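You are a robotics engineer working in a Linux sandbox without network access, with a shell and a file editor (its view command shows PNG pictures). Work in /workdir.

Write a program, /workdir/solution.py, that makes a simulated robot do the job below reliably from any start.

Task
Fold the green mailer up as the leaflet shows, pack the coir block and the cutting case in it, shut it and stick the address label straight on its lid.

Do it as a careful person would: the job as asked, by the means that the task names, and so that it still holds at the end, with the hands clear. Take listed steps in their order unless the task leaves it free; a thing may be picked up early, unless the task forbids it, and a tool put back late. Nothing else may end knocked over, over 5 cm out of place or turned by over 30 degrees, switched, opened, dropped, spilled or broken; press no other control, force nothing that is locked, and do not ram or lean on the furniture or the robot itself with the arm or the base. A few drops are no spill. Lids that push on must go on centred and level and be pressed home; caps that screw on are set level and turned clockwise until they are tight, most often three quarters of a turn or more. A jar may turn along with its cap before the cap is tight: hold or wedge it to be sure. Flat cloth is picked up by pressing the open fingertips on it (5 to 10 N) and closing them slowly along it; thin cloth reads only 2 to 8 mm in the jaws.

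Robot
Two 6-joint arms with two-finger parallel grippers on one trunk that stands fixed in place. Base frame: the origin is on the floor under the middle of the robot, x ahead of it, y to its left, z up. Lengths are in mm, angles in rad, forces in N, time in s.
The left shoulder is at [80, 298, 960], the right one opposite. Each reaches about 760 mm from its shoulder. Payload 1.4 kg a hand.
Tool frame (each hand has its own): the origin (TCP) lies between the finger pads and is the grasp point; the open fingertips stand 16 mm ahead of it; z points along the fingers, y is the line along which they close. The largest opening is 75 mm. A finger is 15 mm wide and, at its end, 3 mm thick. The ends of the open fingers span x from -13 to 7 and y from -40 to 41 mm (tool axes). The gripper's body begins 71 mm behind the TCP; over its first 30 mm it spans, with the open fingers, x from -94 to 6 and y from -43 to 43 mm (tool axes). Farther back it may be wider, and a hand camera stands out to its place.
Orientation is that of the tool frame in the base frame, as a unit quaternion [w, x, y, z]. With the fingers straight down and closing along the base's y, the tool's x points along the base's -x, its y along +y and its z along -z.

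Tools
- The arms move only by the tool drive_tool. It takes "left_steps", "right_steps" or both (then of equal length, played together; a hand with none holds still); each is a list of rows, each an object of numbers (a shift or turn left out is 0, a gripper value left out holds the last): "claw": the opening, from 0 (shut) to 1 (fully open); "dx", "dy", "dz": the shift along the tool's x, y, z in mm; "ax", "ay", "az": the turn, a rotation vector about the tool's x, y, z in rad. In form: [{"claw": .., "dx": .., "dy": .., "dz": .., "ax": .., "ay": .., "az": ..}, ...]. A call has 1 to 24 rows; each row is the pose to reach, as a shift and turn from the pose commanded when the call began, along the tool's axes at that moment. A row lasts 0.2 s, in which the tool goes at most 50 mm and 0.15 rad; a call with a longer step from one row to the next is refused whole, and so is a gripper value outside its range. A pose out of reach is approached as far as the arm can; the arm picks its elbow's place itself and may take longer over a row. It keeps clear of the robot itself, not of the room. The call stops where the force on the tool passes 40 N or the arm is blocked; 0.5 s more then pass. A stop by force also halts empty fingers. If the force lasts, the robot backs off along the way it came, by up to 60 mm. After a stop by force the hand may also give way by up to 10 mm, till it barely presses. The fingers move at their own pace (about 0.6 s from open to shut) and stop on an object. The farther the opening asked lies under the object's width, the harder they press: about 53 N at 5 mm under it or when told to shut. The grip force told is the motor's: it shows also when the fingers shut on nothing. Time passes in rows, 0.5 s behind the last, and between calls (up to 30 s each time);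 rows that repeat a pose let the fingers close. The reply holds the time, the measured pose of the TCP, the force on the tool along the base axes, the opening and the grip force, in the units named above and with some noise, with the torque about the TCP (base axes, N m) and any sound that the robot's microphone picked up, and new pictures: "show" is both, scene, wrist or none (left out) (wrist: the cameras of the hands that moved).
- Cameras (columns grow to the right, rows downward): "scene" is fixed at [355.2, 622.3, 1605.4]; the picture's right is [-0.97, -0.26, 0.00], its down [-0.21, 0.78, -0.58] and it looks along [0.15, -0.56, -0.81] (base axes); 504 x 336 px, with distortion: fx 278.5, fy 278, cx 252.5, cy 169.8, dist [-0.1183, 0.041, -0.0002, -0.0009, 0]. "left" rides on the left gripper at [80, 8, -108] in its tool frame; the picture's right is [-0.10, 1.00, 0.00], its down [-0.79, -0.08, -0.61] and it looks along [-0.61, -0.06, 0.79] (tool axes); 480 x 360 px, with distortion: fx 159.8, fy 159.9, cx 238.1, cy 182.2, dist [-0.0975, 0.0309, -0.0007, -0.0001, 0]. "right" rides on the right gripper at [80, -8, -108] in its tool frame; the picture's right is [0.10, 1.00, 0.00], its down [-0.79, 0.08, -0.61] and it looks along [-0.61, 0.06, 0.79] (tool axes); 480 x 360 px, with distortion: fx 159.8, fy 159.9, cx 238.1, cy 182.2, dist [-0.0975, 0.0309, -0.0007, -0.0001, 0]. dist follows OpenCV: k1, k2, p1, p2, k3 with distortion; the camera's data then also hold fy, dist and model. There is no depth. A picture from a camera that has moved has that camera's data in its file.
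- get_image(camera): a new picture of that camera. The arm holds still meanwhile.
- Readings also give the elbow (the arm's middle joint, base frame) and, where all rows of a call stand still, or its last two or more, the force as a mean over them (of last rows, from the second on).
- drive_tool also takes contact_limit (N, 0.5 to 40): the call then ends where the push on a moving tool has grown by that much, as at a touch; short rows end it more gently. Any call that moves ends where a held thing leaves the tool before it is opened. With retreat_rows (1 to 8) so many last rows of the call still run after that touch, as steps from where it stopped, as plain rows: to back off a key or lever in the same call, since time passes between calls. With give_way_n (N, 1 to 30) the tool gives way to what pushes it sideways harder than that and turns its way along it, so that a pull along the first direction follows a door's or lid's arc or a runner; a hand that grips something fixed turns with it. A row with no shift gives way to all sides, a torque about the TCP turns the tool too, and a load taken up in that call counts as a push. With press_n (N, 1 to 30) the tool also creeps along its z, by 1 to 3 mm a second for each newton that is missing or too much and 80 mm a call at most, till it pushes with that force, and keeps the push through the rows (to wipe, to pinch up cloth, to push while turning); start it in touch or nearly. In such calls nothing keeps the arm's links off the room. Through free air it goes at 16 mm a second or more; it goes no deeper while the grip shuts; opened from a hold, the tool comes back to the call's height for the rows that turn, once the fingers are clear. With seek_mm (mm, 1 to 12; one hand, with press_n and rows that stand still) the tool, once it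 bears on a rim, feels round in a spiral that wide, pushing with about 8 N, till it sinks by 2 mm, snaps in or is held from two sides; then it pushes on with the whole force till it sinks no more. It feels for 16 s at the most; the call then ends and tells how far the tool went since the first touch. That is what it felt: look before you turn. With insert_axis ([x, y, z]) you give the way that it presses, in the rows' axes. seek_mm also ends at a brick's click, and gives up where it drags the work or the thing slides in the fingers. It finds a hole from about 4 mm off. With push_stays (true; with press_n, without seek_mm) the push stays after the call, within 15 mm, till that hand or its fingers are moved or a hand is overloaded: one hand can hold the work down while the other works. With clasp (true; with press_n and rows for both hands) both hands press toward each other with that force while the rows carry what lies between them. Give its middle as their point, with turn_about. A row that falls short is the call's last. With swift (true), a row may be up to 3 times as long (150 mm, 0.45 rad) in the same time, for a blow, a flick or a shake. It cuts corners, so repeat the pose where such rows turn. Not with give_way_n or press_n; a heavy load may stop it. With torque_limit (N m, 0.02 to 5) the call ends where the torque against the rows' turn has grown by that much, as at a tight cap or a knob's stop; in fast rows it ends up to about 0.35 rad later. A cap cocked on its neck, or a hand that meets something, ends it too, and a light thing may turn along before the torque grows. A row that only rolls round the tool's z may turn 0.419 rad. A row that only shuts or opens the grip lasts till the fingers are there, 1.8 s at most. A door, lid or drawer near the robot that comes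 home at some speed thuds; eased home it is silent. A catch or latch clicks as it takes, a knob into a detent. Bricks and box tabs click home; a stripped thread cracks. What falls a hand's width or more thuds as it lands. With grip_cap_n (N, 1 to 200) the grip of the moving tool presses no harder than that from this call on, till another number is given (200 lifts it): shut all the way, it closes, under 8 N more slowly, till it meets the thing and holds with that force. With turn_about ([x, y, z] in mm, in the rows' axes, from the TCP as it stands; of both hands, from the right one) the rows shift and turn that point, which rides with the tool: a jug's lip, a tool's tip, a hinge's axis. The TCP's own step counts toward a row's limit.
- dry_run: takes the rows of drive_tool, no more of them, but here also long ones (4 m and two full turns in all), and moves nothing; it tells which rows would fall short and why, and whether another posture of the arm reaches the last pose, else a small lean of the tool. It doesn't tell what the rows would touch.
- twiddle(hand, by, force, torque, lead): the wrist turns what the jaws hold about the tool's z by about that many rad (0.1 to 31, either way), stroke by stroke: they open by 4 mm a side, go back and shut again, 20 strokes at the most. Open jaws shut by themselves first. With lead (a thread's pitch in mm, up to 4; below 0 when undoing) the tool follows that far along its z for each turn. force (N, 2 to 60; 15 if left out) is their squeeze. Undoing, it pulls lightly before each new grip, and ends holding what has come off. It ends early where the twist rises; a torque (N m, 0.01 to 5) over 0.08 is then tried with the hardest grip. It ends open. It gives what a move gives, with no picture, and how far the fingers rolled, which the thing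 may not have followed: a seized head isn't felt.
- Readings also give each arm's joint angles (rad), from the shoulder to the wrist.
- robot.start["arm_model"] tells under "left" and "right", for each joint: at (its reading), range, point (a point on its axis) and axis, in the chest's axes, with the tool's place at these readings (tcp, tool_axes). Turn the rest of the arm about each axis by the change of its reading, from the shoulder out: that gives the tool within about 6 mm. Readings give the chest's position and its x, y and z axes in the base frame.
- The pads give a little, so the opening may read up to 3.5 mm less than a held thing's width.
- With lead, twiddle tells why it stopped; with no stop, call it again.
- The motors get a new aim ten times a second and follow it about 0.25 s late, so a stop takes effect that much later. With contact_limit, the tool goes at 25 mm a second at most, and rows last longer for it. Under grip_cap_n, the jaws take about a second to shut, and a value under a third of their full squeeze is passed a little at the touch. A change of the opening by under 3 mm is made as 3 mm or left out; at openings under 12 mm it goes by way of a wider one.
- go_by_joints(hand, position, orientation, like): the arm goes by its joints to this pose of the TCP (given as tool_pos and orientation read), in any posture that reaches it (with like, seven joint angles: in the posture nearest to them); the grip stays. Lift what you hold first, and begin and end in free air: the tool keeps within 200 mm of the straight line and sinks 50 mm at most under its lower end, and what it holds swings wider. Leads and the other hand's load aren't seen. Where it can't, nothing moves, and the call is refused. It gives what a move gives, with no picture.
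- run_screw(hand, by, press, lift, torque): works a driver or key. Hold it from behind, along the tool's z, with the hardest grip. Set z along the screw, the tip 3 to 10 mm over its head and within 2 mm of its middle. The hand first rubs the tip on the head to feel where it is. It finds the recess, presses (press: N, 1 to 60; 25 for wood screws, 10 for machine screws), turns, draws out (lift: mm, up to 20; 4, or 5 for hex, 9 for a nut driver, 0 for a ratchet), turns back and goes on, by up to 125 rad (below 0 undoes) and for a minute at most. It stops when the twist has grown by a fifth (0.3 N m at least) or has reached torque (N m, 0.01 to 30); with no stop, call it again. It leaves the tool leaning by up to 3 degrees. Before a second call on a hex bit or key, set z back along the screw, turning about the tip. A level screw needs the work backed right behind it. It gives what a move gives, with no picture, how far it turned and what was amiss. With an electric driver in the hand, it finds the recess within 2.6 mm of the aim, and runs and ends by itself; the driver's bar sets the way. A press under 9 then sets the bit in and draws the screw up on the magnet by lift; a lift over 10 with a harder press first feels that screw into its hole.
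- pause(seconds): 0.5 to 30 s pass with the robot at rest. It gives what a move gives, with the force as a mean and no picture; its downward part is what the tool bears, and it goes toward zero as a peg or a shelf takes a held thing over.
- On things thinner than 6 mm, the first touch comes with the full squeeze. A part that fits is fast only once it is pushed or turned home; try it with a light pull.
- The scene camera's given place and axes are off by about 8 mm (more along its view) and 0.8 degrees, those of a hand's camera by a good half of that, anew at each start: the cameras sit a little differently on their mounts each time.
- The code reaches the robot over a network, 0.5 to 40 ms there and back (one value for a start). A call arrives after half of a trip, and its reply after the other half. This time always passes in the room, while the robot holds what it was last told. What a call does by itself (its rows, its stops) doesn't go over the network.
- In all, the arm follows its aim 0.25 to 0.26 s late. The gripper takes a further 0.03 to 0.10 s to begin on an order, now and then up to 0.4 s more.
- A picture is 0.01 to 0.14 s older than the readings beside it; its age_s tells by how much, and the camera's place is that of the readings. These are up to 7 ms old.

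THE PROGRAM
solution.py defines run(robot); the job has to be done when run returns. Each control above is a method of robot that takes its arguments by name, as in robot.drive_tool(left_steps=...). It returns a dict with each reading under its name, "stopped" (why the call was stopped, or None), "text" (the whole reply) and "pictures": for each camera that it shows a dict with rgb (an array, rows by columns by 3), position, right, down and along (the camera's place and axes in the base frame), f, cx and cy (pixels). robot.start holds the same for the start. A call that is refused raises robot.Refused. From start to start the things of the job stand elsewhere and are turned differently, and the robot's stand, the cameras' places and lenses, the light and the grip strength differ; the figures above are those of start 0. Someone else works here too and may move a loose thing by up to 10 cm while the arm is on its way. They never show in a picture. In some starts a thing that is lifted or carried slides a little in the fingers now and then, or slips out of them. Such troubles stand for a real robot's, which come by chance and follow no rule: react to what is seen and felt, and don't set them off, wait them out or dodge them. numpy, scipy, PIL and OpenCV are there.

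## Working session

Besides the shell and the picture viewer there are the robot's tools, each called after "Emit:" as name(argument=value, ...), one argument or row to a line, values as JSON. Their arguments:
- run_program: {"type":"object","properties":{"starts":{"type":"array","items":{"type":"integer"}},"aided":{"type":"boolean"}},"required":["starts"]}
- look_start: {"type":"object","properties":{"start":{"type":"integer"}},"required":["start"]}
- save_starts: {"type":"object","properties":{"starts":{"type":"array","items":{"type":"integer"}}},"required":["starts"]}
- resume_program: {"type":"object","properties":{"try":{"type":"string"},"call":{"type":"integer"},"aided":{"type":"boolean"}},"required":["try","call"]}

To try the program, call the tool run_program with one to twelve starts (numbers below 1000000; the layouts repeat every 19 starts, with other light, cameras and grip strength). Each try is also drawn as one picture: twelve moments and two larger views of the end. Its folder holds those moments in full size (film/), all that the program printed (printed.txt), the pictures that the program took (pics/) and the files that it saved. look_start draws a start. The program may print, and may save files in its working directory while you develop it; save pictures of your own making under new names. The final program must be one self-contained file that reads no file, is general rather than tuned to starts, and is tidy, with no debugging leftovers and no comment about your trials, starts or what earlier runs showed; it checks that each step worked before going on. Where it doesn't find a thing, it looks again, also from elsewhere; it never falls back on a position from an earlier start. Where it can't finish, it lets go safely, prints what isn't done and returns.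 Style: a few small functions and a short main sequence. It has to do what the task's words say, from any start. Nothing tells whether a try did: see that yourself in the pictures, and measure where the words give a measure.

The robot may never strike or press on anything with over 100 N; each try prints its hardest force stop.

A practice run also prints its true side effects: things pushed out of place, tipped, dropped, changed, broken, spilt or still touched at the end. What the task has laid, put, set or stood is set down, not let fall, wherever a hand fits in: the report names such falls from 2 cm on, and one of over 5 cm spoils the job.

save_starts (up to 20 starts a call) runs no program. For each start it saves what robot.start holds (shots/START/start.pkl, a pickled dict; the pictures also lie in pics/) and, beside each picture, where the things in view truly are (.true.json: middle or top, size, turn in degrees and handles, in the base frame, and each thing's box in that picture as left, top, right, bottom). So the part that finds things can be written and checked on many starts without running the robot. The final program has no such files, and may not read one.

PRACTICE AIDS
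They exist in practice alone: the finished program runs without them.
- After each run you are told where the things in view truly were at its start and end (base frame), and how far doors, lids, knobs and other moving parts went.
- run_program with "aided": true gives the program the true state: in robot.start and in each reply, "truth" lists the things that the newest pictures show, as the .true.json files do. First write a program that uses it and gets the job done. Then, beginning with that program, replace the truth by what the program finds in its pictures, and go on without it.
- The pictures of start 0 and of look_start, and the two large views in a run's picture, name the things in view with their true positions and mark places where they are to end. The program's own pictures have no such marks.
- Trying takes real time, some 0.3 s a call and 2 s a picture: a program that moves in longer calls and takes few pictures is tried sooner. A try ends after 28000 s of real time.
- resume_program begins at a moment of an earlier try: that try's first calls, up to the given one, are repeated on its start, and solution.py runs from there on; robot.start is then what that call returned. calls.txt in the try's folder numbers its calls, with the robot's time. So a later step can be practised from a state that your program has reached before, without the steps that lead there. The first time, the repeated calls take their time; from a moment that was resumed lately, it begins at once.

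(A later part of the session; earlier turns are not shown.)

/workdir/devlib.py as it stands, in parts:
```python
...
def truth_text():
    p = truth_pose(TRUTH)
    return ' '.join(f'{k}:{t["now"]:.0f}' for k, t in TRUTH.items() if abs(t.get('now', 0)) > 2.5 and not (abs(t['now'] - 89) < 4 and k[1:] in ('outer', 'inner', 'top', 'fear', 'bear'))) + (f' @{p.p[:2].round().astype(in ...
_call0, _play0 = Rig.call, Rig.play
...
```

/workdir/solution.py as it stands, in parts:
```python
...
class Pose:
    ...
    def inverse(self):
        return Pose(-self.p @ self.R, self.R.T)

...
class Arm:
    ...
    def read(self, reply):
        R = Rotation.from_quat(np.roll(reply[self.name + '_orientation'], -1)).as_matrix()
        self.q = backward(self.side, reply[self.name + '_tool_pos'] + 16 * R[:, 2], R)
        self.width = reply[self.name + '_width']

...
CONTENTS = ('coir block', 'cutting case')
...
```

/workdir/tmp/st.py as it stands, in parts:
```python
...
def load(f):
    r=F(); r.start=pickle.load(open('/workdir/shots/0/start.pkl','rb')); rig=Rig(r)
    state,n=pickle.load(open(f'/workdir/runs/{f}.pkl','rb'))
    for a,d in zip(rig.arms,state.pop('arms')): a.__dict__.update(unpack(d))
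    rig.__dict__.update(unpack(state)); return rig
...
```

```bash
cd /workdir; for s in 25 28 33; do echo "#### $s"; sed -n '/===== turn_for_shutting/,$p' runs/098_start$s/log.txt | cut -c1-210 | grep -vE 'fold_wing |take_lid|let_go|pinch' | awk '/TROUBLE/{c++} c<2' | head -64; done
```

```text
#### 25
===== turn_for_shutting call 287 742s
289 LOOK take_wall l 0.89/136 [425 167   1] -105.7 tilt [-0.4  0.7] err [0.4 5. ] -0.0 front:90/89 back:90/89 lid:-4/-3 Lfear:90/89 Lbear:90/89 Louter:90/90 Ltop:90/86 Linner:90/93 Rfear:90/? Rbear:90/? Router:
290 take_wall l [-5 92 30] d [ 3  0 -1] 
   spot turn_for_shutting<run [445.  -5.] -2 edge 336
293 carry l [71 39 31] d [ 1 -1 -1] w 8.7 
===== fold_wings call 293 759s
   options 0.92/115 0.77/100 0.78/99 0.92/113 0.92/115
321 LOOK review r 0.92/115 [439 -11  -2] -0.2 tilt [-0.6  0. ] err [1.5 3. ] 0.4 front:90/90 back:90/90 Lfear:90/89 Lbear:90/89 Louter:90/90 Ltop:90/86 Linner:90/93 Lwing:172/172 Rfear:90/? Rbear:90/? Router:90
===== shut_lid call 322 873s
323 tuck_flap l [ 49  52 108] d [-2 -2 -5] w 6.2 
   spot tuck_flap<shut_lid [497. -25.] -6 edge 336
324 carry l [109  29 108] d [-3  0 -5] w 6.2 
325 tuck_flap l [17 52 93] d [-3 -1 -5] w 6.2 
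327 LOOK tuck_flap r 0.79/68 [496 -30  -2] -3.4 tilt [-0.1 -0.8] err [4.9 1.3] 0.6 front:90/90 back:90/91 lid:44/43 Lfear:90/89 Lbear:90/90 Louter:90/90 Ltop:90/86 Linner:90/93 Lwing:172/172 Rfear:90/? Rbear:90
328 tuck_flap r [-46   0 166] d [2 1 1] 
329 bend_flap l [17 52 93] d [-4 -2 -7] w 6.4 
329 bend_flap r [-62   0 128] d [-3 -4 -4] 
330 bend_flap l [20 52 96] d [-9 -5 -3] w 6.2 
330 bend_flap r [-29   0 100] d [ 5 -9 -2] 
331 bend_flap l [11 52 85] d [-14  -8  -2] w 6.2 
331 bend_flap r [-37   0  78] d [  8 -11   1] 
332 bend_flap l [ 7 52 77] d [-16  -9  -1] w 6.2 
332 bend_flap r [-42   0  70] d [  4 -12  -4] 
333 tuck_flap l [ 7 52 77] d [-11  -6  -2] w 6.2 
333 tuck_flap r [-59   0  78] d [-2 -3  0] 
334 tuck_flap r [ -3   0 107] d [0 0 0] 
   options 0.80/75 0.56/58
335 LOOK tuck_flap r 0.80/75 [488 -32   0] 1.5 tilt [ 0.5 -0.2] err [1.  3.3] 0.9 front:90/90 back:90/91 lid:70/66 flap:102/105 Lfear:90/89 Lbear:90/90 Louter:90/90 Ltop:90/86 Linner:90/93 Lwing:172/172 Rfear:9
336 shut_lid r [-9  0 95] d [ 1 -1 -3] 
337 shut_lid l [ 9 52 81] d [-9 -3 -2] w 6.2 
338 shut_lid l [-20 146 100] d [-2  1 -3] w 25.3 
339 shut_lid r [-18   0  65] d [-4 -1 10] 
341 lift_off r [-18   0 145] d [ 0 -1 -1] 
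   options 0.59/49 0.80/81 0.95/98
344 LOOK shut_lid r 0.95/98 [481 -34  -1] -0.1 tilt [0.4 0.3] err [1.2 4.7] 0.5 front:90/90 back:90/91 lid:48/46 flap:75/75 Lfear:90/? Lbear:90/? Louter:90/? Ltop:90/86 Linner:90/93 Lwing:100/103 Rfear:90/89 Rb
TROUBLE the lid did not stay shut shut_lid:1753
345 withdraw l [-151  434  230] d [-2  1  3] 
346 withdraw r [-12   1 145] d [0 0 0] 
347 withdraw l [-164  434  299] d [-1  1 -1] 
348 withdraw r [-24 -23 210] d [ 0 -2 -2] 
   options 0.90/118 0.53/75 0.90/118 0.90/118 0.79/91
352 LOOK review l 0.90/118 [484 -37   1] -0.6 tilt [-0.5  0. ] err [4.  1.4] -0.0 front:90/90 back:90/91 lid:47/46 flap:58/75 Lfear:90/89 Lbear:90/90 Louter:90/90 Ltop:90/86 Linner:90/93 Lwing:100/103 Rfear:90/
   options 0.89/118 0.83/98 0.87/118 0.90/118 0.88/112
353 LOOK review l 0.90/118 [484 -37   0] -0.6 tilt [-0.5  0. ] err [4.2 1.3] -0.1 front:90/90 back:90/91 lid:47/46 flap:56/75 Lfear:90/89 Lbear:90/90 Louter:90/90 Ltop:90/86 Linner:90/93 Lwing:100/103 Rfear:90/
356 LOOK press_wings_in l 0.93/102 [483 -35   1] 0.2 tilt [-0.3 -0.1] err [3.4 3.3] 0.7 front:90/90 back:90/91 lid:47/46 flap:76/75 Lfear:90/89 Lbear:90/90 Louter:90/90 Ltop:90/86 Linner:90/93 Lwing:100/103 Rfe
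   searched 0.5 62 -> 0.75 89
358 LOOK press_wings_in r 0.75/89 [484  40  -2] -2.6 tilt [-0.1  0.5] err [ 4.3 78.7] -2.0 front:90/? back:90/? lid:44/? flap:79/? Lfear:90/89 Lbear:90/90 Louter:90/90 Ltop:90/86 Linner:90/93 Lwing:100/103 Rfea
360 press_wings_in l [17 52 93] d [17 20  0] 
360 press_wings_in r [ 12 -52  90] d [ 13 -14   5] 
364 withdraw l [17 52 93] d [ 6  2 -1] 
365 withdraw r [-136 -447  230] d [-1  0  1] 
366 withdraw l [  1 118 110] d [ 2  1 -1] 
367 withdraw r [-149 -447  299] d [ 0 -1 -2] 
   options 0.84/106 0.20/27 0.83/105 0.83/104 0.23/26
371 LOOK review l 0.84/106 [494  13   2] -26.4 tilt [ 0.8 -0.1] err [-0.1  3. ] 1.7 front:90/90 back:90/? lid:41/39 flap:73/64 Lfear:90/89 Lbear:90/89 Louter:90/90 Ltop:90/86 Linner:90/93 Lwing:100/104 Rfear:90
   options 0.83/111 0.74/106 0.75/110 0.84/110 0.82/111
372 LOOK review l 0.84/110 [494  13   1] -28.0 tilt [-0.2 -0.1] err [0.5 2.8] 0.2 front:90/90 back:90/? lid:41/39 flap:68/64 Lfear:90/89 Lbear:90/89 Louter:90/90 Ltop:90/86 Linner:90/93 Lwing:100/104 Rfear:90/?
#### 28
===== turn_for_shutting call 282 691s
284 LOOK take_wall l 0.86/125 [425 166   2] -100.9 tilt [-0.3  0.8] err [0.6 4.4] -0.5 front:90/89 back:90/89 lid:-4/-2 Lfear:90/89 Lbear:90/89 Louter:90/90 Ltop:90/88 Linner:90/92 Rfear:90/? Rbear:90/? Router:
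285 take_wall l [-5 92 30] d [ 2 -1  0] 
   spot turn_for_shutting<run [445.  10.] -2 edge 287
288 carry l [59 30 30] d [ 0 -3 -2] w 8.7 
===== fold_wings call 288 708s
   options 0.94/119 0.76/100 0.93/119 0.93/115 0.94/119
316 LOOK review r 0.94/119 [439   7  -2] -1.2 tilt [-0.8 -0.2] err [3.4 3.9] -0.6 front:90/90 back:90/90 lid:-3/-2 Lfear:90/89 Lbear:90/89 Louter:90/90 Ltop:90/87 Linner:90/92 Lwing:172/172 Rfear:90/? Rbear:90/
===== shut_lid call 317 813s
318 tuck_flap l [ 49  52 108] d [-3 -4 -2] w 7.0 
   spot tuck_flap<shut_lid [497. -10.] -2 edge 287
319 carry l [108  35 109] d [-3 -1 -2] w 7.0 
320 tuck_flap l [17 52 93] d [-3 -2 -2] w 7.0 
322 LOOK tuck_flap r 0.82/73 [499 -10  -3] 0.1 tilt [-0.  -0.5] err [4.4 0.9] -0.4 front:90/90 back:90/91 lid:44/42 Lfear:90/89 Lbear:90/90 Louter:90/90 Ltop:90/87 Linner:90/92 Lwing:172/172 Rfear:90/? Rbear:90
323 tuck_flap r [-46   0 166] d [3 1 1] 
324 bend_flap l [17 52 93] d [-5 -3 -5] w 7.2 
324 bend_flap r [-62   0 128] d [ 5  0 18] 
325 bend_flap l [20 52 96] d [-17  -9  -3] w 7.2 
325 bend_flap r [-29   0 100] d [30 -2 30] 
326 bend_flap l [11 52 85] d [-16  -9  -3] w 7.0 
326 bend_flap r [-37   0  78] d [21 -3 29] 
327 bend_flap l [ 7 52 77] d [-31 -20  -2] w 7.0 
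327 bend_flap r [-42   0  70] d [35  4 35] 
328 tuck_flap l [ 7 52 77] d [-26 -16  -3] w 7.0 
328 tuck_flap r [-59   0  78] d [16  3 18] 
329 tuck_flap r [ -3   0 107] d [ 1 -1  0] 
   searched 0.46 42 -> 0.34 22
   options 0.51/38 0.46/42
330 LOOK tuck_flap r 0.51/38 [477 -12  -2] -2.5 tilt [ 0.  -0.1] err [ 2.7 12.2] -0.2 front:90/90 back:90/91 lid:68/66 flap:103/6 Lfear:90/89 Lbear:90/90 Louter:90/90 Ltop:90/87 Linner:90/92 Lwing:172/172 Rfear
331 shut_lid r [-9  0 95] d [ 0 -1 -2] 
332 shut_lid l [ 8 52 80] d [-18 -12  -1] w 7.0 
333 shut_lid l [-20 146 100] d [-2  1  0] 
334 shut_lid r [-18   0  65] d [-4 -1 -1] 
336 lift_off r [-18   0 145] d [-1  0 -4] 
   searched 0.5 50 -> 0.62 59
   options 0.41/38 0.50/46 0.50/50
339 LOOK shut_lid r 0.76/59 [458 -39  11] -5.3 tilt [ 0.1 -0.6] err [ -7.2 -16.4] -0.2 front:90/90 back:90/91 lid:47/53 flap:50/5 Lfear:90/89 Lbear:90/? Louter:90/90 Ltop:90/87 Linner:90/92 Lwing:100/103 Rfear:
TROUBLE the lid did not stay shut shut_lid:1753
340 withdraw l [-168  425  230] d [-2  1  1] 
341 withdraw r [ -1  28 132] d [ 0  0 -2] 
342 withdraw l [-180  424  299] d [ 0  0 -2] 
343 withdraw r [-11   4 197] d [ 0 -1 -3] 
   options 0.82/122 0.62/83 0.82/122 0.81/120 0.83/93
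347 LOOK review l 0.82/122 [468 -22  -1] -5.9 tilt [0.2 0.3] err [2.3 0.8] -0.8 front:90/90 back:90/91 lid:50/53 flap:21/5 Lfear:90/89 Lbear:90/90 Louter:90/90 Ltop:90/87 Linner:90/92 Lwing:100/103 Rfear:90/? R
   options 0.85/126 0.91/140 0.85/126 0.80/110 0.86/115
348 LOOK review l 0.91/140 [468 -22  -1] -5.9 tilt [0.3 0.2] err [2.4 0.8] -0.8 front:90/90 back:90/91 lid:52/53 flap:11/5 Lfear:90/89 Lbear:90/90 Louter:90/90 Ltop:90/87 Linner:90/92 Lwing:100/103 Rfear:90/? R
351 LOOK press_wings_in l 0.85/75 [468 -20   1] -4.7 tilt [-0.1 -0.5] err [2.4 1.9] 0.5 front:90/90 back:90/91 lid:53/53 flap:10/5 Lfear:90/89 Lbear:90/90 Louter:90/90 Ltop:90/87 Linner:90/92 Lwing:100/103 Rfea
354 LOOK press_wings_in r 0.96/76 [465 -20   0] -5.0 tilt [ 0.  -0.1] err [-0.4  2. ] 0.1 front:90/? back:90/? lid:55/? flap:10/? Lfear:90/89 Lbear:90/90 Louter:90/90 Ltop:90/87 Linner:90/92 Lwing:100/103 Rfear
355 press_wings_in l [12 52 86] d [5 1 5] w 6.7 
355 press_wings_in r [  8 -52  81] d [ 6 -4  4] 
360 tuck_flap l [ 50  52 108] d [ 9 -1 11] w 6.4 
   spot tuck_flap<shut_lid [497. -10.] -2 edge 287
361 carry l [ 77  68 108] d [ 2 -3  9] w 6.4 
362 tuck_flap l [17 52 93] d [-2 -4  1] w 6.4 
364 LOOK tuck_flap r 0.85/67 [502 -18   2] -0.9 tilt [ 0.2 -0.1] err [18.9  2.1] -0.3 front:90/90 back:90/90 lid:45/70 flap:6/5 Lfear:90/89 Lbear:90/89 Louter:90/90 Ltop:90/87 Linner:90/92 Lwing:172/172 Rfear:9
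365 tuck_flap r [-46   0 166] d [-2 -1 -2] 
366 bend_flap l [17 52 93] d [ 1 -3  0] w 6.4 
366 bend_flap r [-62   0 128] d [-13 -15 -24] 
367 bend_flap l [20 52 96] d [-7 -5  5] w 6.4 
367 bend_flap r [-29   0 100] d [17 -7 10] 
368 bend_flap l [11 52 85] d [-12  -8   2] w 6.4 
368 bend_flap r [-37   0  78] d [ 15 -11  13] 
369 bend_flap l [ 7 52 77] d [-14 -10   2] w 6.4 
369 bend_flap r [-42   0  70] d [ 13 -15   8] 
#### 33
===== turn_for_shutting call 373 870s
375 LOOK take_wall l 0.89/119 [426 169   1] -101.9 tilt [-0.3  1. ] err [1.8 4.6] -1.5 front:90/89 back:90/89 lid:-3/-2 Lfear:90/89 Lbear:90/89 Louter:90/90 Ltop:90/85 Linner:90/94 Rfear:90/? Rbear:90/? Router:
376 take_wall l [-5 92 30] d [ 0 -2  0] 
   spot turn_for_shutting<run [433.  10.] -2 edge 287
379 carry l [63 20 31] d [-2 -3  0] w 8.6 
===== fold_wings call 379 890s
   options 0.90/117 0.74/100 0.79/103 0.91/116 0.90/117
407 LOOK review r 0.91/116 [437  10  -2] 0.2 tilt [-0.2  0.1] err [4.8 4.1] -0.9 front:90/90 back:90/90 flap:-4/-1 Lfear:90/89 Lbear:90/89 Louter:90/90 Ltop:90/84 Linner:90/95 Lwing:172/172 Rfear:90/? Rbear:90/
===== shut_lid call 408 992s
409 tuck_flap l [ 50  52 108] d [-1  0 -3] w 5.7 
   spot tuck_flap<shut_lid [485.   5.] -2 edge 287
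410 carry l [103  43 108] d [-5  1 -4] w 5.7 
411 tuck_flap l [17 52 93] d [-4  1 -3] w 5.7 
413 LOOK tuck_flap r 0.85/76 [483   7  -1] -1.0 tilt [-0.3 -0.3] err [3.6 9.3] -1.0 front:90/90 back:90/91 lid:47/43 flap:-4/-1 Lfear:90/89 Lbear:90/90 Louter:90/90 Ltop:90/84 Linner:90/95 Lwing:172/172 Rfear:9
414 tuck_flap r [-46   0 166] d [0 0 0] 
415 bend_flap l [17 52 93] d [-5 -2 -6] w 5.7 
415 bend_flap r [-62   0 128] d [-1 -3 -2] 
416 bend_flap l [20 52 96] d [-7 -3 -4] w 5.7 
416 bend_flap r [-29   0 100] d [ 5 -8  2] 
417 bend_flap l [11 52 85] d [-8 -2 -4] w 5.7 
417 bend_flap r [-37   0  78] d [ 6 -6  3] 
418 bend_flap l [ 7 52 77] d [-12  -4  -4] w 5.7 
418 bend_flap r [-42   0  70] d [ 6 -8 -1] 
419 tuck_flap l [ 7 52 77] d [-7 -2 -3] w 5.7 
419 tuck_flap r [-59   0  78] d [-1  0  1] 
420 tuck_flap r [ -3   0 107] d [ 0 -1 -1] 
   options 0.82/78 0.49/46
421 LOOK tuck_flap r 0.82/78 [479  -3   3] 2.0 tilt [ 0.9 -0.3] err [-0.4  0.3] -0.2 front:90/90 back:90/91 lid:67/66 flap:103/105 Lfear:90/89 Lbear:90/90 Louter:90/90 Ltop:90/84 Linner:90/95 Lwing:172/172 Rfea
422 shut_lid r [-9  0 95] d [-2  0 -4] 
423 shut_lid l [ 8 52 80] d [-5 -1 -3] w 5.7 
424 shut_lid l [-20 146 100] d [-1  1 -1] 
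425 shut_lid r [-18   0  65] d [-1  0  9] 
427 lift_off r [-18   0 145] d [-2 -1 -2] 
   options 0.79/112 0.91/100 0.65/73
430 LOOK shut_lid r 0.91/100 [481   0   0] 1.3 tilt [ 0.6 -0.5] err [2.6 3.3] -0.5 front:90/89 back:90/91 lid:76/76 flap:97/101 Lfear:90/? Lbear:90/? Louter:90/? Ltop:90/84 Linner:90/? Lwing:100/103 Rfear:90/89
TROUBLE the lid did not stay shut shut_lid:1753
431 withdraw l [-142  403  230] d [0 1 2] 
432 withdraw r [-19  -4 148] d [-2 -1  1] 
433 withdraw l [-154  404  299] d [-1  1 -1] 
434 withdraw r [-30 -28 213] d [ 0 -2 -1] 
   options 0.98/120 0.62/85 0.81/109 0.98/121 0.93/111
438 LOOK review l 0.98/121 [477  -3  -3] 0.4 tilt [-0.1  0.2] err [-1.2 -0.3] -1.3 front:90/89 back:90/91 lid:77/76 flap:99/101 Lfear:90/89 Lbear:90/90 Louter:90/90 Ltop:90/84 Linner:90/95 Lwing:100/103 Rfear:9
   options 0.98/120 0.80/100 0.81/102 0.98/113 0.98/120
439 LOOK review l 0.98/120 [477  -3  -3] 0.3 tilt [-0.1  0.3] err [-1.6  0. ] -1.4 front:90/89 back:90/91 lid:77/76 flap:100/101 Lfear:90/89 Lbear:90/90 Louter:90/90 Ltop:90/84 Linner:90/95 Lwing:100/103 Rfear:
443 LOOK press_wings_in l 0.96/65 [480  -1  -3] 2.1 tilt [-0.2 -0.7] err [1.6 2.3] 0.4 front:90/89 back:90/91 lid:76/76 flap:98/101 Lfear:90/89 Lbear:90/90 Louter:90/90 Ltop:90/84 Linner:90/95 Lwing:100/103 Rfe
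446 LOOK press_wings_in r 0.76/59 [472  -2   4] 2.5 tilt [0.  0.1] err [-6.2  1.1] 0.8 front:90/? back:90/? lid:73/? flap:96/? Lfear:90/89 Lbear:90/90 Louter:90/90 Ltop:90/84 Linner:90/95 Lwing:100/103 Rfear:90
447 press_wings_in l [ 6 52 73] d [ 27  37 -10] 
447 press_wings_in r [  4 -52  63] d [ 22 -50 -12] 
449 !! stopped in row 23 (right hand): the held thing left the tool; the commanded pose is now the measured one left_tool_pos [476.0, 66.6, 800.6] left_contact_force [-0.6, -0.2, 1.0] left_joint angles [0.318, 
452 withdraw l [ 6 52 73] d [3 0 1] 
453 withdraw r [-160 -391  226] d [-1  0  2] 
454 withdraw l [-16 118  82] d [-2  1  0] 
455 withdraw r [-172 -391  295] d [-1  0 -2] 
   searched 0.1 12 -> 0.65 51
   options 0.07/8 0.18/25 0.18/24 0.07/8 0.10/12
462 LOOK review l 0.87/114 [ 524 -201    1] -37.2 tilt [-0.2  0.1] err [-7.4  3.2] -0.4 front:90/89 back:90/90 lid:37/36 flap:93/71 Lfear:90/? Lbear:90/? Louter:90/? Ltop:90/? Linner:90/? Lwing:100/? Rfear:90/8
   options 0.86/115 0.81/110 0.77/106 0.87/119 0.86/115
463 LOOK review l 0.87/119 [ 524 -202   -3] -38.1 tilt [-0.3  0.3] err [-7.2  1.7] -1.2 front:90/89 back:90/90 lid:37/36 flap:70/71 Lfear:90/? Lbear:90/? Louter:90/? Ltop:90/? Linner:90/? Lwing:100/? Rfear:90/8
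```

```bash
cd /workdir && cat tmp/inbox.py | head -30; python3 tmp/inbox.py 098_start25 098_start33 098_start28 098_start20 098_start22 098_start23 098_start30 098_start34 098_start36 2>&1 | cut -c1-260 | tail -50; for s in 20 22 23 30 34 36; do echo "## $s"; sed -n '/===== shut_lid/,/===== stick/p' runs/098_start$s/log.txt | grep -E "bend_flap r|shut_lid r|LOOK tuck" | cut -c1-130 | awk '{printf "%s | ", $0} END {print ""}' | sed 's/front:90\/90 back:90\/9[01]//g; s/bend_flap //g; s/LOOK tuck_flap r//g; s/shut_lid//g; s/  */ /g'; done
```

```text
import pickle,numpy as np,sys,glob
for r in sys.argv[1:]:
  D=pickle.load(open(sorted(glob.glob(f"/workdir/runs/{r}*/data.pkl"),key=len)[0],'rb'))
  for s in D['shots']:
    T=s[5]
    if s[4] is None: continue
    p,R=s[4][1],s[4][2]; yaw=np.degrees(np.arctan2(R[1,0],R[0,0]))
    o=[(k,((np.array(T[k]['centre'])-p)@R).round(1).tolist(),round((T[k]['yaw']-yaw)%180-90)) for k in T if k in('coir block','cutting case') and np.linalg.norm(T[k]['centre']-p)<90]
    if o: print(r,s[0],p[:2].round(),round(yaw),o)
098_start30 311 [447.   9.] 2 [('coir block', [0.0, -8.2, 11.0], 0), ('cutting case', [1.0, -9.3, 28.0], 0)]
098_start30 321 [446.   8.] 3 [('coir block', [-0.2, -8.4, 11.0], 0), ('cutting case', [0.8, -9.4, 28.0], 1)]
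098_start30 329 [444.   4.] 3 [('coir block', [-1.1, -8.8, 11.0], -1), ('cutting case', [-0.2, -9.9, 28.0], 0)]
098_start30 335 [469.  -1.] 0 [('coir block', [-1.8, -9.3, 12.0], -1), ('cutting case', [-0.8, -9.3, 29.0], -1)]
098_start30 343 [466.  -4.] 5 [('coir block', [-2.7, -9.2, 11.0], -1), ('cutting case', [-1.7, -9.3, 28.0], -1)]
098_start30 352 [465.  -3.] 4 [('coir block', [-2.3, -9.7, 11.0], -1), ('cutting case', [-1.3, -9.8, 28.0], -1)]
098_start30 354 [465.  -3.] 4 [('coir block', [-2.4, -9.9, 11.0], -1), ('cutting case', [-1.4, -9.9, 28.0], -1)]
098_start30 356 [465.  -3.] 4 [('coir block', [-2.3, -9.7, 11.0], -1), ('cutting case', [-1.3, -9.8, 28.0], -1)]
098_start30 369 [465.  -3.] 4 [('coir block', [-2.4, -10.0, 11.0], -1), ('cutting case', [-1.4, -10.1, 28.0], -1)]
098_start30 371 [465.  -3.] 4 [('coir block', [-2.4, -10.0, 11.0], -1), ('cutting case', [-1.4, -10.1, 28.0], -1)]
098_start30 373 [465.  -3.] 4 [('coir block', [-2.4, -10.0, 11.0], -1), ('cutting case', [-1.4, -10.1, 28.0], -1)]
098_start30 375 [465.  -3.] 4 [('coir block', [-2.4, -10.0, 11.0], -1), ('cutting case', [-1.4, -10.1, 28.0], -1)]
098_start30 396 [465.  -3.] 4 [('coir block', [-2.3, -9.5, 11.0], -1), ('cutting case', [-0.3, -9.6, 28.0], -1)]
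098_start34 267 [412. 150.] -101 [('coir block', [0.4, -8.1, 11.0], 1)]
098_start34 269 [412. 150.] -101 [('coir block', [0.4, -8.1, 11.0], 1)]
098_start34 271 [412. 150.] -101 [('coir block', [0.4, -8.1, 11.0], 1)]
098_start34 286 [413. 146.] -103 [('coir block', [0.4, -7.8, 11.0], 1), ('cutting case', [0.9, -9.7, 28.0], 0)]
098_start34 288 [413. 146.] -103 [('coir block', [0.3, -7.8, 11.0], 1), ('cutting case', [0.7, -9.8, 28.0], 0)]
098_start34 294 [444.   9.] 2 [('coir block', [1.0, -7.9, 12.0], 1), ('cutting case', [0.9, -9.9, 29.0], 1)]
098_start34 302 [444.   9.] 2 [('coir block', [0.4, -7.9, 11.0], 1), ('cutting case', [0.4, -9.9, 28.0], 1)]
098_start34 312 [446.   7.] 5 [('cutting case', [0.6, -9.2, 28.0], 0)]
098_start34 320 [446.   4.] 5 [('cutting case', [-0.6, -9.1, 28.0], -1)]
098_start34 326 [471. -15.] 5 [('cutting case', [-1.1, -9.1, 28.0], -1)]
098_start34 334 [470. -20.] 10 [('cutting case', [-0.5, -8.7, 28.0], -1)]
098_start34 343 [468. -21.] 9 [('cutting case', [0.6, -9.1, 28.0], 0)]
098_start34 345 [468. -21.] 9 [('cutting case', [0.6, -8.9, 28.0], 0)]
098_start34 347 [468. -21.] 9 [('cutting case', [0.6, -9.1, 28.0], 0)]
098_start34 358 [468. -21.] 9 [('cutting case', [0.5, -9.1, 28.0], 0)]
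098_start34 360 [468. -21.] 9 [('cutting case', [0.5, -9.1, 28.0], 0)]
098_start34 362 [468. -21.] 9 [('cutting case', [0.6, -9.0, 28.0], -1)]
098_start34 391 [468. -22.] 9 [('cutting case', [0.6, -8.7, 28.0], -1)]
098_start36 277 [425. 167.] -105 [('coir block', [0.1, -7.9, 11.0], 1)]
098_start36 279 [425. 167.] -105 [('coir block', [0.1, -7.9, 11.0], 1)]
098_start36 281 [425. 167.] -105 [('coir block', [0.2, -7.9, 11.0], 1)]
098_start36 283 [425. 167.] -105 [('coir block', [0.1, -7.9, 11.0], 1)]
098_start36 298 [424. 166.] -105 [('coir block', [1.0, -7.4, 11.0], 1), ('cutting case', [0.8, -6.4, 28.0], 1)]
098_start36 300 [424. 166.] -105 [('coir block', [0.9, -7.4, 11.0], 1), ('cutting case', [0.6, -6.4, 28.0], 1)]
098_start36 306 [444.  -3.] -2 [('coir block', [-0.1, -6.8, 11.0], 1), ('cutting case', [-0.1, -5.8, 28.0], 1)]
098_start36 314 [444.  -3.] -2 [('coir block', [0.1, -6.7, 11.0], 1), ('cutting case', [0.0, -5.7, 28.0], 1)]
098_start36 324 [444.  -7.] 1 [('coir block', [-0.6, -6.6, 12.0], 0), ('cutting case', [0.5, -4.6, 29.0], 0)]
098_start36 332 [440. -13.] 0 [('coir block', [-0.5, -7.6, 11.0], 1), ('cutting case', [0.5, -5.6, 28.0], 1)]
098_start36 338 [492. -28.] -3 [('coir block', [-1.2, -6.7, 12.0], 0), ('cutting case', [-0.2, -5.6, 29.0], 0)]
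098_start36 346 [488. -33.] -2 [('coir block', [-1.3, -6.2, 11.0], 0), ('cutting case', [-0.3, -5.1, 28.0], 0)]
098_start36 355 [480. -32.] -4 [('coir block', [-1.2, -6.4, 11.0], 0), ('cutting case', [0.7, -5.3, 28.0], 0)]
098_start36 357 [480. -32.] -4 [('coir block', [-1.2, -6.4, 11.0], 0), ('cutting case', [0.7, -5.3, 28.0], 0)]
098_start36 359 [480. -32.] -4 [('coir block', [-1.2, -6.4, 11.0], 0), ('cutting case', [0.7, -5.3, 28.0], 0)]
098_start36 372 [480. -32.] -4 [('coir block', [-1.4, -6.5, 11.0], 0), ('cutting case', [0.5, -5.4, 28.0], 0)]
098_start36 374 [480. -32.] -4 [('coir block', [-1.4, -6.5, 11.0], 0), ('cutting case', [0.5, -5.4, 28.0], 0)]
098_start36 376 [480. -32.] -4 [('coir block', [-1.4, -6.5, 11.0], 0), ('cutting case', [0.5, -5.4, 28.0], 0)]
098_start36 397 [479. -32.] -5 [('coir block', [-0.9, -6.3, 11.0], 1), ('cutting case', [-0.0, -5.2, 28.0], 1)]
## 20
496 0.85/75 [486 2 -5] 1.3 tilt [ 0. -0.7] err [4.8 0.1] 0.7 lid:45/43 Lfear:90/89 Lbe | 498 r [-62 0 128] d [ 0 -1 -1] | 499 r [-29 0 100] d [ 5 -5 3] | 500 r [-37 0 78] d [ 8 -5 3] | 501 r [-42 0 70] d [ 5 -8 -1] | 504 0.72/63 [479 -2 1] 5.5 tilt [-0. -0.4] err [-1.2 2.6] 0.9 lid:70/66 flap:103/105 | 505 r [-9 0 95] d [ 0 0 -4] | 508 r [-18 0 65] d [-3 0 -6] | 513 LOOK r 0.89/86 [478 -1 0] 5.0 tilt [-0.3 -0.5] err [0.5 2.8] 0.4 front:90/89 back:90/91 lid:90/91 flap:90/88 Lfear | 
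## 22
337 0.78/69 [498 -36 -3] -3.3 tilt [ 0.1 -0.4] err [ 2.6 -0.2] 0.2 lid:43/42 Lfear:90/89 | 339 r [-62 0 128] d [ 1 -1 4] | 340 r [-29 0 100] d [ 2 -5 1] | 341 r [-37 0 78] d [ 6 -4 1] | 342 r [-42 0 70] d [ 5 -6 -2] | 345 0.78/72 [488 -44 1] 4.9 tilt [ 0.3 -0.2] err [-1.7 -5.4] 0.3 front:90/89 back:90/91 lid:69/65 flap:105/105 | 346 r [-9 0 95] d [ 2 1 -2] | 349 r [-18 0 65] d [-4 0 -6] | 354 LOOK r 0.84/80 [483 -47 3] 5.5 tilt [ 0.8 -0.7] err [-1.9 -7. ] 0.9 front:90/89 back:90/91 lid:82/91 flap:103/88 Lf | 
## 23
408 0.87/69 [483 7 -2] 0.4 tilt [ 0.3 -0.4] err [2.2 8. ] -0.2 lid:44/42 Lfear:90/89 Lb | 410 r [-62 0 128] d [2 1 0] | 411 r [-29 0 100] d [ 3 -6 3] | 412 r [-37 0 78] d [ 7 -5 3] | 413 r [-42 0 70] d [ 7 -7 -1] | 416 0.82/73 [480 -2 -1] 7.3 tilt [0.5 0.4] err [-0.2 2.4] 0.4 lid:63/66 flap:104/105 Lf | 417 r [-9 0 95] d [ 0 3 -1] | 420 r [-18 0 65] d [-7 0 -5] | 425 LOOK r 0.88/77 [471 -8 3] 7.4 tilt [ 0.7 -0.2] err [-1.8 1.2] 0.5 front:90/89 back:90/91 lid:84/91 flap:90/88 Lfe | 
## 30
335 0.83/63 [470 3 2] -0.1 tilt [ 0.5 -0.2] err [0.8 3.5] -0.1 lid:45/43 Lfear:90/89 L | 337 r [-62 0 128] d [-4 -1 -5] | 338 r [-29 0 100] d [ 1 -7 -2] | 339 r [-37 0 78] d [ 4 -7 -2] | 340 r [-42 0 70] d [ 3 -9 -6] | 343 0.70/56 [464 -3 2] 5.0 tilt [ 0.5 -0.4] err [-1.5 0.3] 0.4 front:90/89 back:90/91 lid:68/66 flap:103/104 | 344 r [-9 0 95] d [-3 -3 -5] | 347 r [-18 0 65] d [-5 -2 -9] | 352 LOOK r 0.78/71 [463 -5 4] 5.0 tilt [ 0.7 -0.7] err [-1.7 -1.8] 1.0 front:90/89 back:90/91 lid:82/91 flap:103/88 Lf | 
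## 34
326 0.89/72 [473 -10 -2] 4.6 tilt [ 0.2 -0.3] err [1.6 4.5] -0.0 lid:45/44 Lfear:90/89 Lb | 328 r [-62 0 128] d [-3 -1 -5] | 329 r [-29 0 100] d [ 3 -5 1] | 330 r [-37 0 78] d [ 6 -6 1] | 331 r [-42 0 70] d [ 5 -8 -3] | 334 0.78/64 [469 -21 2] 9.3 tilt [-0.3 -0.4] err [-1.4 -0.7] -0.4 lid:71/66 flap:103/105 | 335 r [-9 0 95] d [-3 1 -4] | 338 r [-18 0 65] d [-5 2 -8] | 343 LOOK r 0.84/80 [466 -24 3] 10.0 tilt [ 0.9 -0.1] err [-1.9 -3.3] 0.8 front:90/89 back:90/91 lid:89/91 flap:90/88 Lf | 
## 36
338 0.84/66 [495 -26 0] -3.4 tilt [ 0.2 -0.1] err [3.7 2.4] 0.0 lid:44/42 Lfear:90/89 Lb | 340 r [-62 0 128] d [ 1 2 -3] | 341 r [-29 0 100] d [ 6 -2 3] | 342 r [-37 0 78] d [ 7 -3 4] | 343 r [-42 0 70] d [ 6 -5 0] | 346 0.81/77 [488 -28 3] -0.9 tilt [ 1.4 -0.2] err [0.6 4.7] 1.3 lid:65/66 flap:104/105 L | 347 r [-9 0 95] d [ 1 0 -4] | 350 r [-18 0 65] d [-7 2 -7] | 355 LOOK r 0.89/80 [480 -37 4] -3.2 tilt [ 1.2 -0.3] err [-0.1 -5.1] 0.8 front:90/89 back:90/91 lid:84/91 flap:90/88 Lf | 
```

```bash
cd /workdir && python3 - <<'EOF'
import cv2, numpy as np
fs=['098_start25/c335_right.jpg','098_start25/c344_right.jpg','098_start25/c352_left.jpg','098_start33/c421_right.jpg','098_start33/c430_right.jpg','098_start33/c438_left.jpg']
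ims=[cv2.resize(cv2.imread('runs/'+f),None,fx=1.3,fy=1.3) for f in fs]
cv2.imwrite('tmp/c.png',np.vstack([np.hstack(ims[:3]),np.hstack(ims[3:])]))
EOF
```

```text
(no output)
```

View /workdir/tmp/c.png

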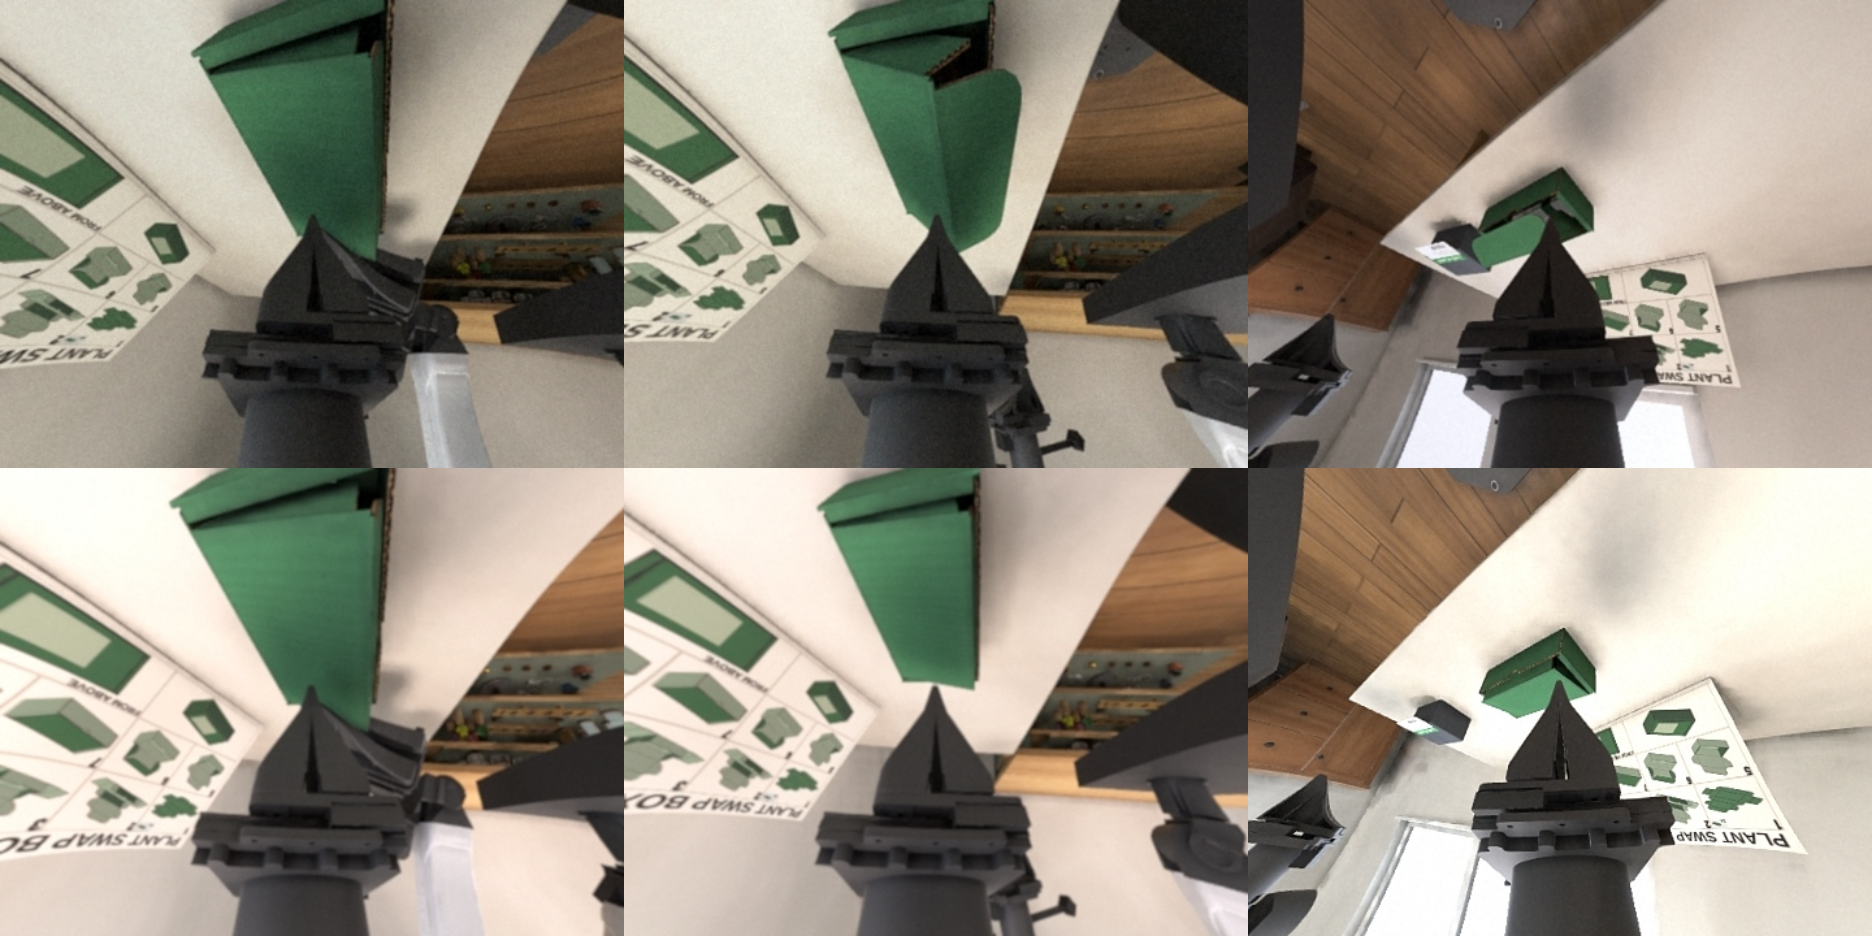

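```bash
cd /workdir && python3 tmp/inbox.py 098_start25 2>&1 | cut -c1-200 | awk '$2>=280 && $2<=353'; python3 tmp/inbox.py 098_start33 | awk '$2>=370 && $2<=440' | cut -c1-200; python3 - <<'EOF'
import pickle,numpy as np
for r,cs in (('25',(321,327,335,344,352)),('33',(407,413,421,430,438)),('36',(332,338,346,355)),('22',(345,354)),('30',(343,352)),('34',(334,343)),('23',(416,425)),('20',(504,513))):
    D=pickle.load(open(f'/workdir/runs/098_start{r}/data.pkl','rb'))
    for s in D['shots']:
        if s[0] in cs: print(r,s[0],{k:round(t['now'],1) for k,t in s[5].items() if k in('lid','flap','Lwing','Rwing','back','Ltop','Rtop','Linner','Rinner')})
EOF
```

```text
098_start25 287 [425. 162.] -106 [('coir block', [0.4, -9.3, 11.0], 1), ('cutting case', [1.3, -9.0, 28.0], 1)]
098_start25 289 [425. 162.] -106 [('coir block', [0.2, -9.2, 11.0], 1), ('cutting case', [1.2, -9.0, 28.0], 1)]
098_start25 295 [441.  -7.] -3 [('coir block', [-0.1, -8.6, 12.0], 1), ('cutting case', [0.9, -8.6, 29.0], 1)]
098_start25 303 [441.  -7.] -2 [('coir block', [0.5, -8.5, 11.0], 0), ('cutting case', [0.5, -8.5, 28.0], 0)]
098_start25 313 [439. -10.] -1 [('coir block', [-0.2, -8.3, 11.0], 1), ('cutting case', [0.8, -8.3, 28.0], 1)]
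098_start25 321 [438. -14.] -1 [('coir block', [-0.3, -18.3, 11.0], 0), ('cutting case', [0.3, 20.7, 28.0], 0)]
098_start25 327 [492. -31.] -4 [('coir block', [-0.3, -17.7, 11.0], 0), ('cutting case', [1.0, 20.5, 28.0], 0)]
098_start25 335 [487. -36.] 1 [('coir block', [-1.9, -17.3, 11.0], -1), ('cutting case', [0.5, 20.7, 28.0], -1)]
098_start25 344 [479. -39.] -1 [('coir block', [-0.3, -19.4, 11.0], 0), ('cutting case', [2.3, 18.6, 28.0], 0)]
098_start25 352 [480. -39.] -1 [('coir block', [-0.6, -19.3, 11.0], 0), ('cutting case', [2.1, 18.7, 28.0], 0)]
098_start25 353 [480. -39.] -1 [('coir block', [-0.6, -19.3, 11.0], 0), ('cutting case', [2.1, 18.7, 28.0], 0)]
098_start33 373 [424. 164.] -100 [('coir block', [0.0, -10.8, 11.0], 0), ('cutting case', [-0.8, -12.0, 28.0], -1)]
098_start33 375 [424. 164.] -100 [('coir block', [0.0, -10.9, 11.0], 0), ('cutting case', [-0.8, -12.1, 28.0], -1)]
098_start33 381 [434.  12.] -1 [('coir block', [-0.5, -11.1, 12.0], 0), ('cutting case', [-0.5, -12.1, 29.0], 0)]
098_start33 389 [434.  12.] -1 [('coir block', [-0.6, -9.9, 11.0], 0), ('cutting case', [-0.6, -11.9, 28.0], -1)]
098_start33 399 [433.  10.] 2 [('coir block', [-0.5, -2.6, 11.0], 0), ('cutting case', [-1.2, -25.6, 28.0], -1)]
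098_start33 407 [432.   6.] 1 [('coir block', [-0.8, -3.3, 11.0], 0), ('cutting case', [-1.3, -26.3, 28.0], 0)]
098_start33 413 [480.  -2.] 0 [('coir block', [-0.8, -3.1, 13.0], 0), ('cutting case', [-1.8, -26.1, 31.0], -1)]
098_start33 421 [479.  -4.] 2 [('coir block', [-1.5, -2.3, 13.0], 0), ('cutting case', [-2.5, -26.3, 34.0], 0)]
098_start33 430 [478.  -3.] 2 [('coir block', [-1.2, 1.4, 11.0], 0), ('cutting case', [-1.1, -28.6, 35.0], 0)]
098_start33 438 [478.  -3.] 2 [('coir block', [-1.2, 1.2, 11.0], 0), ('cutting case', [-1.1, -28.8, 35.0], 0)]
098_start33 439 [478.  -3.] 2 [('coir block', [-1.2, 1.2, 11.0], 0), ('cutting case', [-1.1, -28.8, 35.0], 0)]
25 321 {'Lwing': 172.0, 'lid': -1.3, 'Ltop': 85.9, 'Linner': 93.4, 'back': 90.2, 'flap': -1.0, 'Rwing': 92.0}
25 327 {'Lwing': 172.0, 'Ltop': 85.9, 'Linner': 93.4, 'flap': -1.0, 'lid': 43.1, 'back': 91.3, 'Rwing': 92.0}
25 335 {'Lwing': 172.0, 'Ltop': 85.9, 'lid': 65.9, 'Linner': 93.4, 'flap': 104.7, 'back': 91.1, 'Rwing': 92.0}
25 344 {'flap': 74.7, 'lid': 46.1, 'Rwing': 91.9, 'Lwing': 103.4, 'Rtop': 89.1, 'Ltop': 85.9, 'back': 90.9, 'Rinner': 90.2, 'Linner': 93.3}
25 352 {'Lwing': 103.4, 'flap': 74.7, 'Ltop': 85.9, 'Linner': 93.3, 'lid': 46.1, 'back': 90.9}
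33 407 {'Lwing': 172.0, 'lid': -0.9, 'Ltop': 84.1, 'Linner': 95.2, 'flap': -1.1, 'back': 90.2, 'Rwing': 93.5}
33 413 {'Lwing': 172.0, 'Ltop': 84.1, 'flap': -1.1, 'Linner': 95.2, 'lid': 43.1, 'back': 91.3, 'Rwing': 93.5}
33 421 {'Lwing': 172.0, 'Ltop': 84.1, 'lid': 66.1, 'Linner': 95.2, 'flap': 104.8, 'back': 91.3, 'Rwing': 91.9}
33 430 {'lid': 75.7, 'flap': 100.8, 'Rtop': 87.9, 'Rwing': 88.4, 'Lwing': 103.3, 'Ltop': 84.1, 'back': 91.2, 'Rinner': 91.8}
33 438 {'Ltop': 84.1, 'Lwing': 103.3, 'Linner': 95.2, 'flap': 100.8, 'lid': 75.7, 'back': 91.2}
36 332 {'Lwing': 172.0, 'lid': -1.9, 'Ltop': 84.2, 'Linner': 95.1, 'back': 89.9, 'flap': -0.1, 'Rwing': 94.1}
36 338 {'Lwing': 172.0, 'Ltop': 84.2, 'flap': -0.1, 'Linner': 95.1, 'lid': 41.6, 'back': 91.3, 'Rwing': 94.0}
36 346 {'Lwing': 172.0, 'Ltop': 84.2, 'lid': 65.7, 'Linner': 95.1, 'flap': 104.8, 'back': 91.1, 'Rwing': 94.0}
36 355 {'lid': 91.4, 'flap': 88.1, 'Rtop': 87.7, 'Ltop': 84.3, 'back': 91.2, 'Rwing': 94.0, 'Lwing': 103.3, 'Rinner': 91.5, 'Linner': 95.0}
22 345 {'Lwing': 172.0, 'Ltop': 86.7, 'lid': 64.6, 'Linner': 92.6, 'flap': 105.0, 'back': 91.2, 'Rwing': 93.1, 'Rtop': 86.1}
22 354 {'lid': 91.4, 'Rtop': 86.1, 'flap': 88.1, 'Ltop': 86.8, 'Rwing': 93.1, 'back': 91.2, 'Lwing': 103.3, 'Rinner': 93.1, 'Linner': 92.5}
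30 343 {'Lwing': 172.0, 'Ltop': 87.0, 'lid': 66.5, 'Linner': 92.3, 'flap': 104.5, 'back': 91.1, 'Rwing': 93.2, 'Rtop': 89.5}
30 352 {'lid': 91.4, 'Rtop': 89.5, 'flap': 88.2, 'Ltop': 87.2, 'Rwing': 93.2, 'back': 91.3, 'Rinner': 89.8, 'Lwing': 103.3, 'Linner': 92.1}
34 334 {'Lwing': 172.0, 'Ltop': 87.2, 'lid': 66.0, 'Linner': 92.0, 'flap': 104.8, 'back': 91.2, 'Rwing': 91.3, 'Rtop': 87.3}
34 343 {'lid': 91.4, 'flap': 88.2, 'Rtop': 87.3, 'Ltop': 87.2, 'Rwing': 91.3, 'back': 91.3, 'Lwing': 103.3, 'Rinner': 92.0, 'Linner': 92.0}
23 416 {'Lwing': 172.0, 'Ltop': 91.1, 'lid': 65.6, 'Linner': 88.2, 'flap': 104.8, 'back': 91.1, 'Rwing': 92.8}
23 425 {'lid': 91.4, 'flap': 88.1, 'Rtop': 86.6, 'Ltop': 91.1, 'back': 91.2, 'Rwing': 92.7, 'Lwing': 103.3, 'Rinner': 92.7, 'Linner': 88.2}
20 504 {'Lwing': 172.0, 'Ltop': 86.7, 'lid': 65.9, 'Linner': 92.6, 'flap': 104.9, 'back': 91.2, 'Rwing': 88.4, 'Rtop': 93.9}
20 513 {'lid': 91.4, 'flap': 88.2, 'Rtop': 93.9, 'Ltop': 86.7, 'back': 91.3, 'Rwing': 89.0, 'Lwing': 103.3, 'Rinner': 85.4, 'Linner': 92.6}
```

```bash
cd /workdir && awk '$1>=294 && $1<=322' runs/098_start25/log.txt | cut -c1-150; echo; awk '$1>=388 && $1<=399' runs/098_start33/log.txt | cut -c1-150; sed -n '313,321p' runs/098_start25/calls.txt | cut -c1-260; ls runs/098_start25 | grep -v jpg; ls runs/098_start25/film
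```

```text
295 LOOK take_lid r 0.93/142 [444  -5   0] -1.6 tilt [-0.   0.3] err [3.5 2.1] 1.2 front:90/89 back:90/89 Lfear:90/90 Lbear:90/90 Louter:90/90 Ltop:90
296 take_lid r [ 54 -60 108] d [-1  1 -1] 
297 pinch r [ 54 -60 108] d [-3  1 -3] w 2.1 
298 take_lid r [ 52 -60 108] d [-1  1 -1] w 2.1 
299 let_go l [-52  92  95] d [-1 -1  0] 
300 fold_wing r [ 52 -60 108] d [-2  0 -4] w 2.1 
303 LOOK fold_wing l 0.89/142 [441  -4   1] -1.8 tilt [-0.4  0.1] err [0.6 3.3] 0.5 front:90/? back:90/90 lid:-3/-0 Lfear:90/? Lbear:90/89 Louter:90/9
304 fold_wing l [ 75 115 108] d [ 0 -2 -3] 
305 fold_wing l [ 47 116 108] d [-11  -7  -3] 
306 fold_wing l [ 45  65 108] d [-5  1 -4] 
307 fold_wing l [ 52  52 108] d [-4  0 -5] w 6.4 
309 pinch l [ 52  52 108] d [-4  0 -5] w 6.4 
310 let_go r [  52 -127  160] d [-1 -1 -1] 
311 fold_wing l [ 52  52 108] d [-4  1 -8] w 6.2 
313 LOOK fold_wing r 0.91/138 [441  -6  -2] -0.1 tilt [ 0.9 -0.1] err [1.5 3.5] 0.5 front:90/89 back:90/90 lid:-4/-2 Lfear:90/89 Lbear:90/89 Louter:90
314 fold_wing r [  76 -115  108] d [-1  1 -1] 
315 fold_wing r [  48 -116  108] d [-14   6  -3] 
316 fold_wing r [ 46 -65 108] d [-4 -1 -1] 
317 fold_wing r [ 46 -52 108] d [ 0 -4 -2] 
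319 let_go r [  46 -107  151] d [ 1 -2  0] 
321 LOOK review r 0.92/115 [439 -11  -2] -0.2 tilt [-0.6  0. ] err [1.5 3. ] 0.4 front:90/90 back:90/90 Lfear:90/89 Lbear:90/89 Louter:90/90 Ltop:90/8

389 LOOK fold_wing l 0.86/135 [432  14  -2] -1.2 tilt [-0.1  0.1] err [-1.4  2.4] -0.0 front:90/? back:90/90 Lfear:90/? Lbear:90/? Louter:90/? Ltop:90
390 fold_wing l [ 73 115 108] d [ 0 -1 -2] 
391 fold_wing l [ 45 116 108] d [-15  -8  -3] 
392 fold_wing l [ 43  65 108] d [-4  3 -4] 
393 fold_wing l [ 50  52 108] d [-2  3 -4] w 6.0 
395 pinch l [ 50  52 108] d [-1  2 -4] w 6.0 
396 let_go r [  51 -127  160] d [-1 -1 -1] 
397 fold_wing l [ 50  52 108] d [-1  3 -6] w 5.7 
399 LOOK fold_wing r 0.78/140 [434  13   1] 0.4 tilt [ 0.5 -0.1] err [1.  3.1] -1.3 front:90/? back:90/90 lid:-3/-1 flap:-4/-1 Lfear:90/89 Lbear:90/89
313 640.2 s get_image
314 641.7 s drive_tool
315 643.2 s drive_tool
316 646.1 s drive_tool
317 647.4 s drive_tool
318 654.0 s pause
319 655.5 s drive_tool
320 659.5 s drive_tool
321 659.5 s get_image
calibrate.pkl
calls.txt
clear_table.pkl
crease_walls.pkl
data.pkl
film
film.png
find_feeder.pkl
fold_back.pkl
fold_front.pkl
fold_left_ears.pkl
fold_left_side.pkl
fold_right_ears.pkl
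fold_right_side.pkl
fold_wings.pkl
lean_lid_back.pkl
log.txt
pack_block.pkl
pack_case.pkl
pics
printed.txt
shut_lid.pkl
solution.py
turn_for_packing.pkl
turn_for_shutting.pkl
00_0s.png
01_24s.png
02_71s.png
03_99s.png
04_147s.png
05_185s.png
06_259s.png
07_328s.png
08_461s.png
09_572s.png
10_751s.png
11_812s.png
```

```bash
cd /workdir && python3 - <<'EOF'
s=open('devlib.py').read()
s=s.replace("""    return ' '.join(f'{k}:{t["now"]:.0f}' for k, t""","""    inside = ''.join(f' {k[:4]}{p.inverse(TRUTH[k]["centre"]).round().astype(int)}' for k in CONTENTS if p and k in TRUTH and norm(p.p - TRUTH[k]['centre']) < 90)
    return inside + ' ' + ' '.join(f'{k}:{t["now"]:.0f}' for k, t""")
open('devlib.py','w').write(s)
EOF
./b 'show=("fold_wing","let_go","pinch","take_lid"), resume=["098_start25/fold_wings","098_start33/fold_wings"], stop="shut_lid", hack="""
def _pause(rig, s):
    for k in range(3):
        rig.call("pause", seconds=s/3); rig.call("get_image", camera="right"); say("   pause", truth_text())
Rig.pause = _pause
"""' && grep -n "^CFG" solution.py | cut -c1-200
```

```text
2007:CFG = dict(quiet=('travel','survey','rest','stroke','park','settle','pick','bring','set_down'), show=("fold_wing","let_go","pinch","take_lid"), resume=["098_start25/fold_wings","098_start33/fold_
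```

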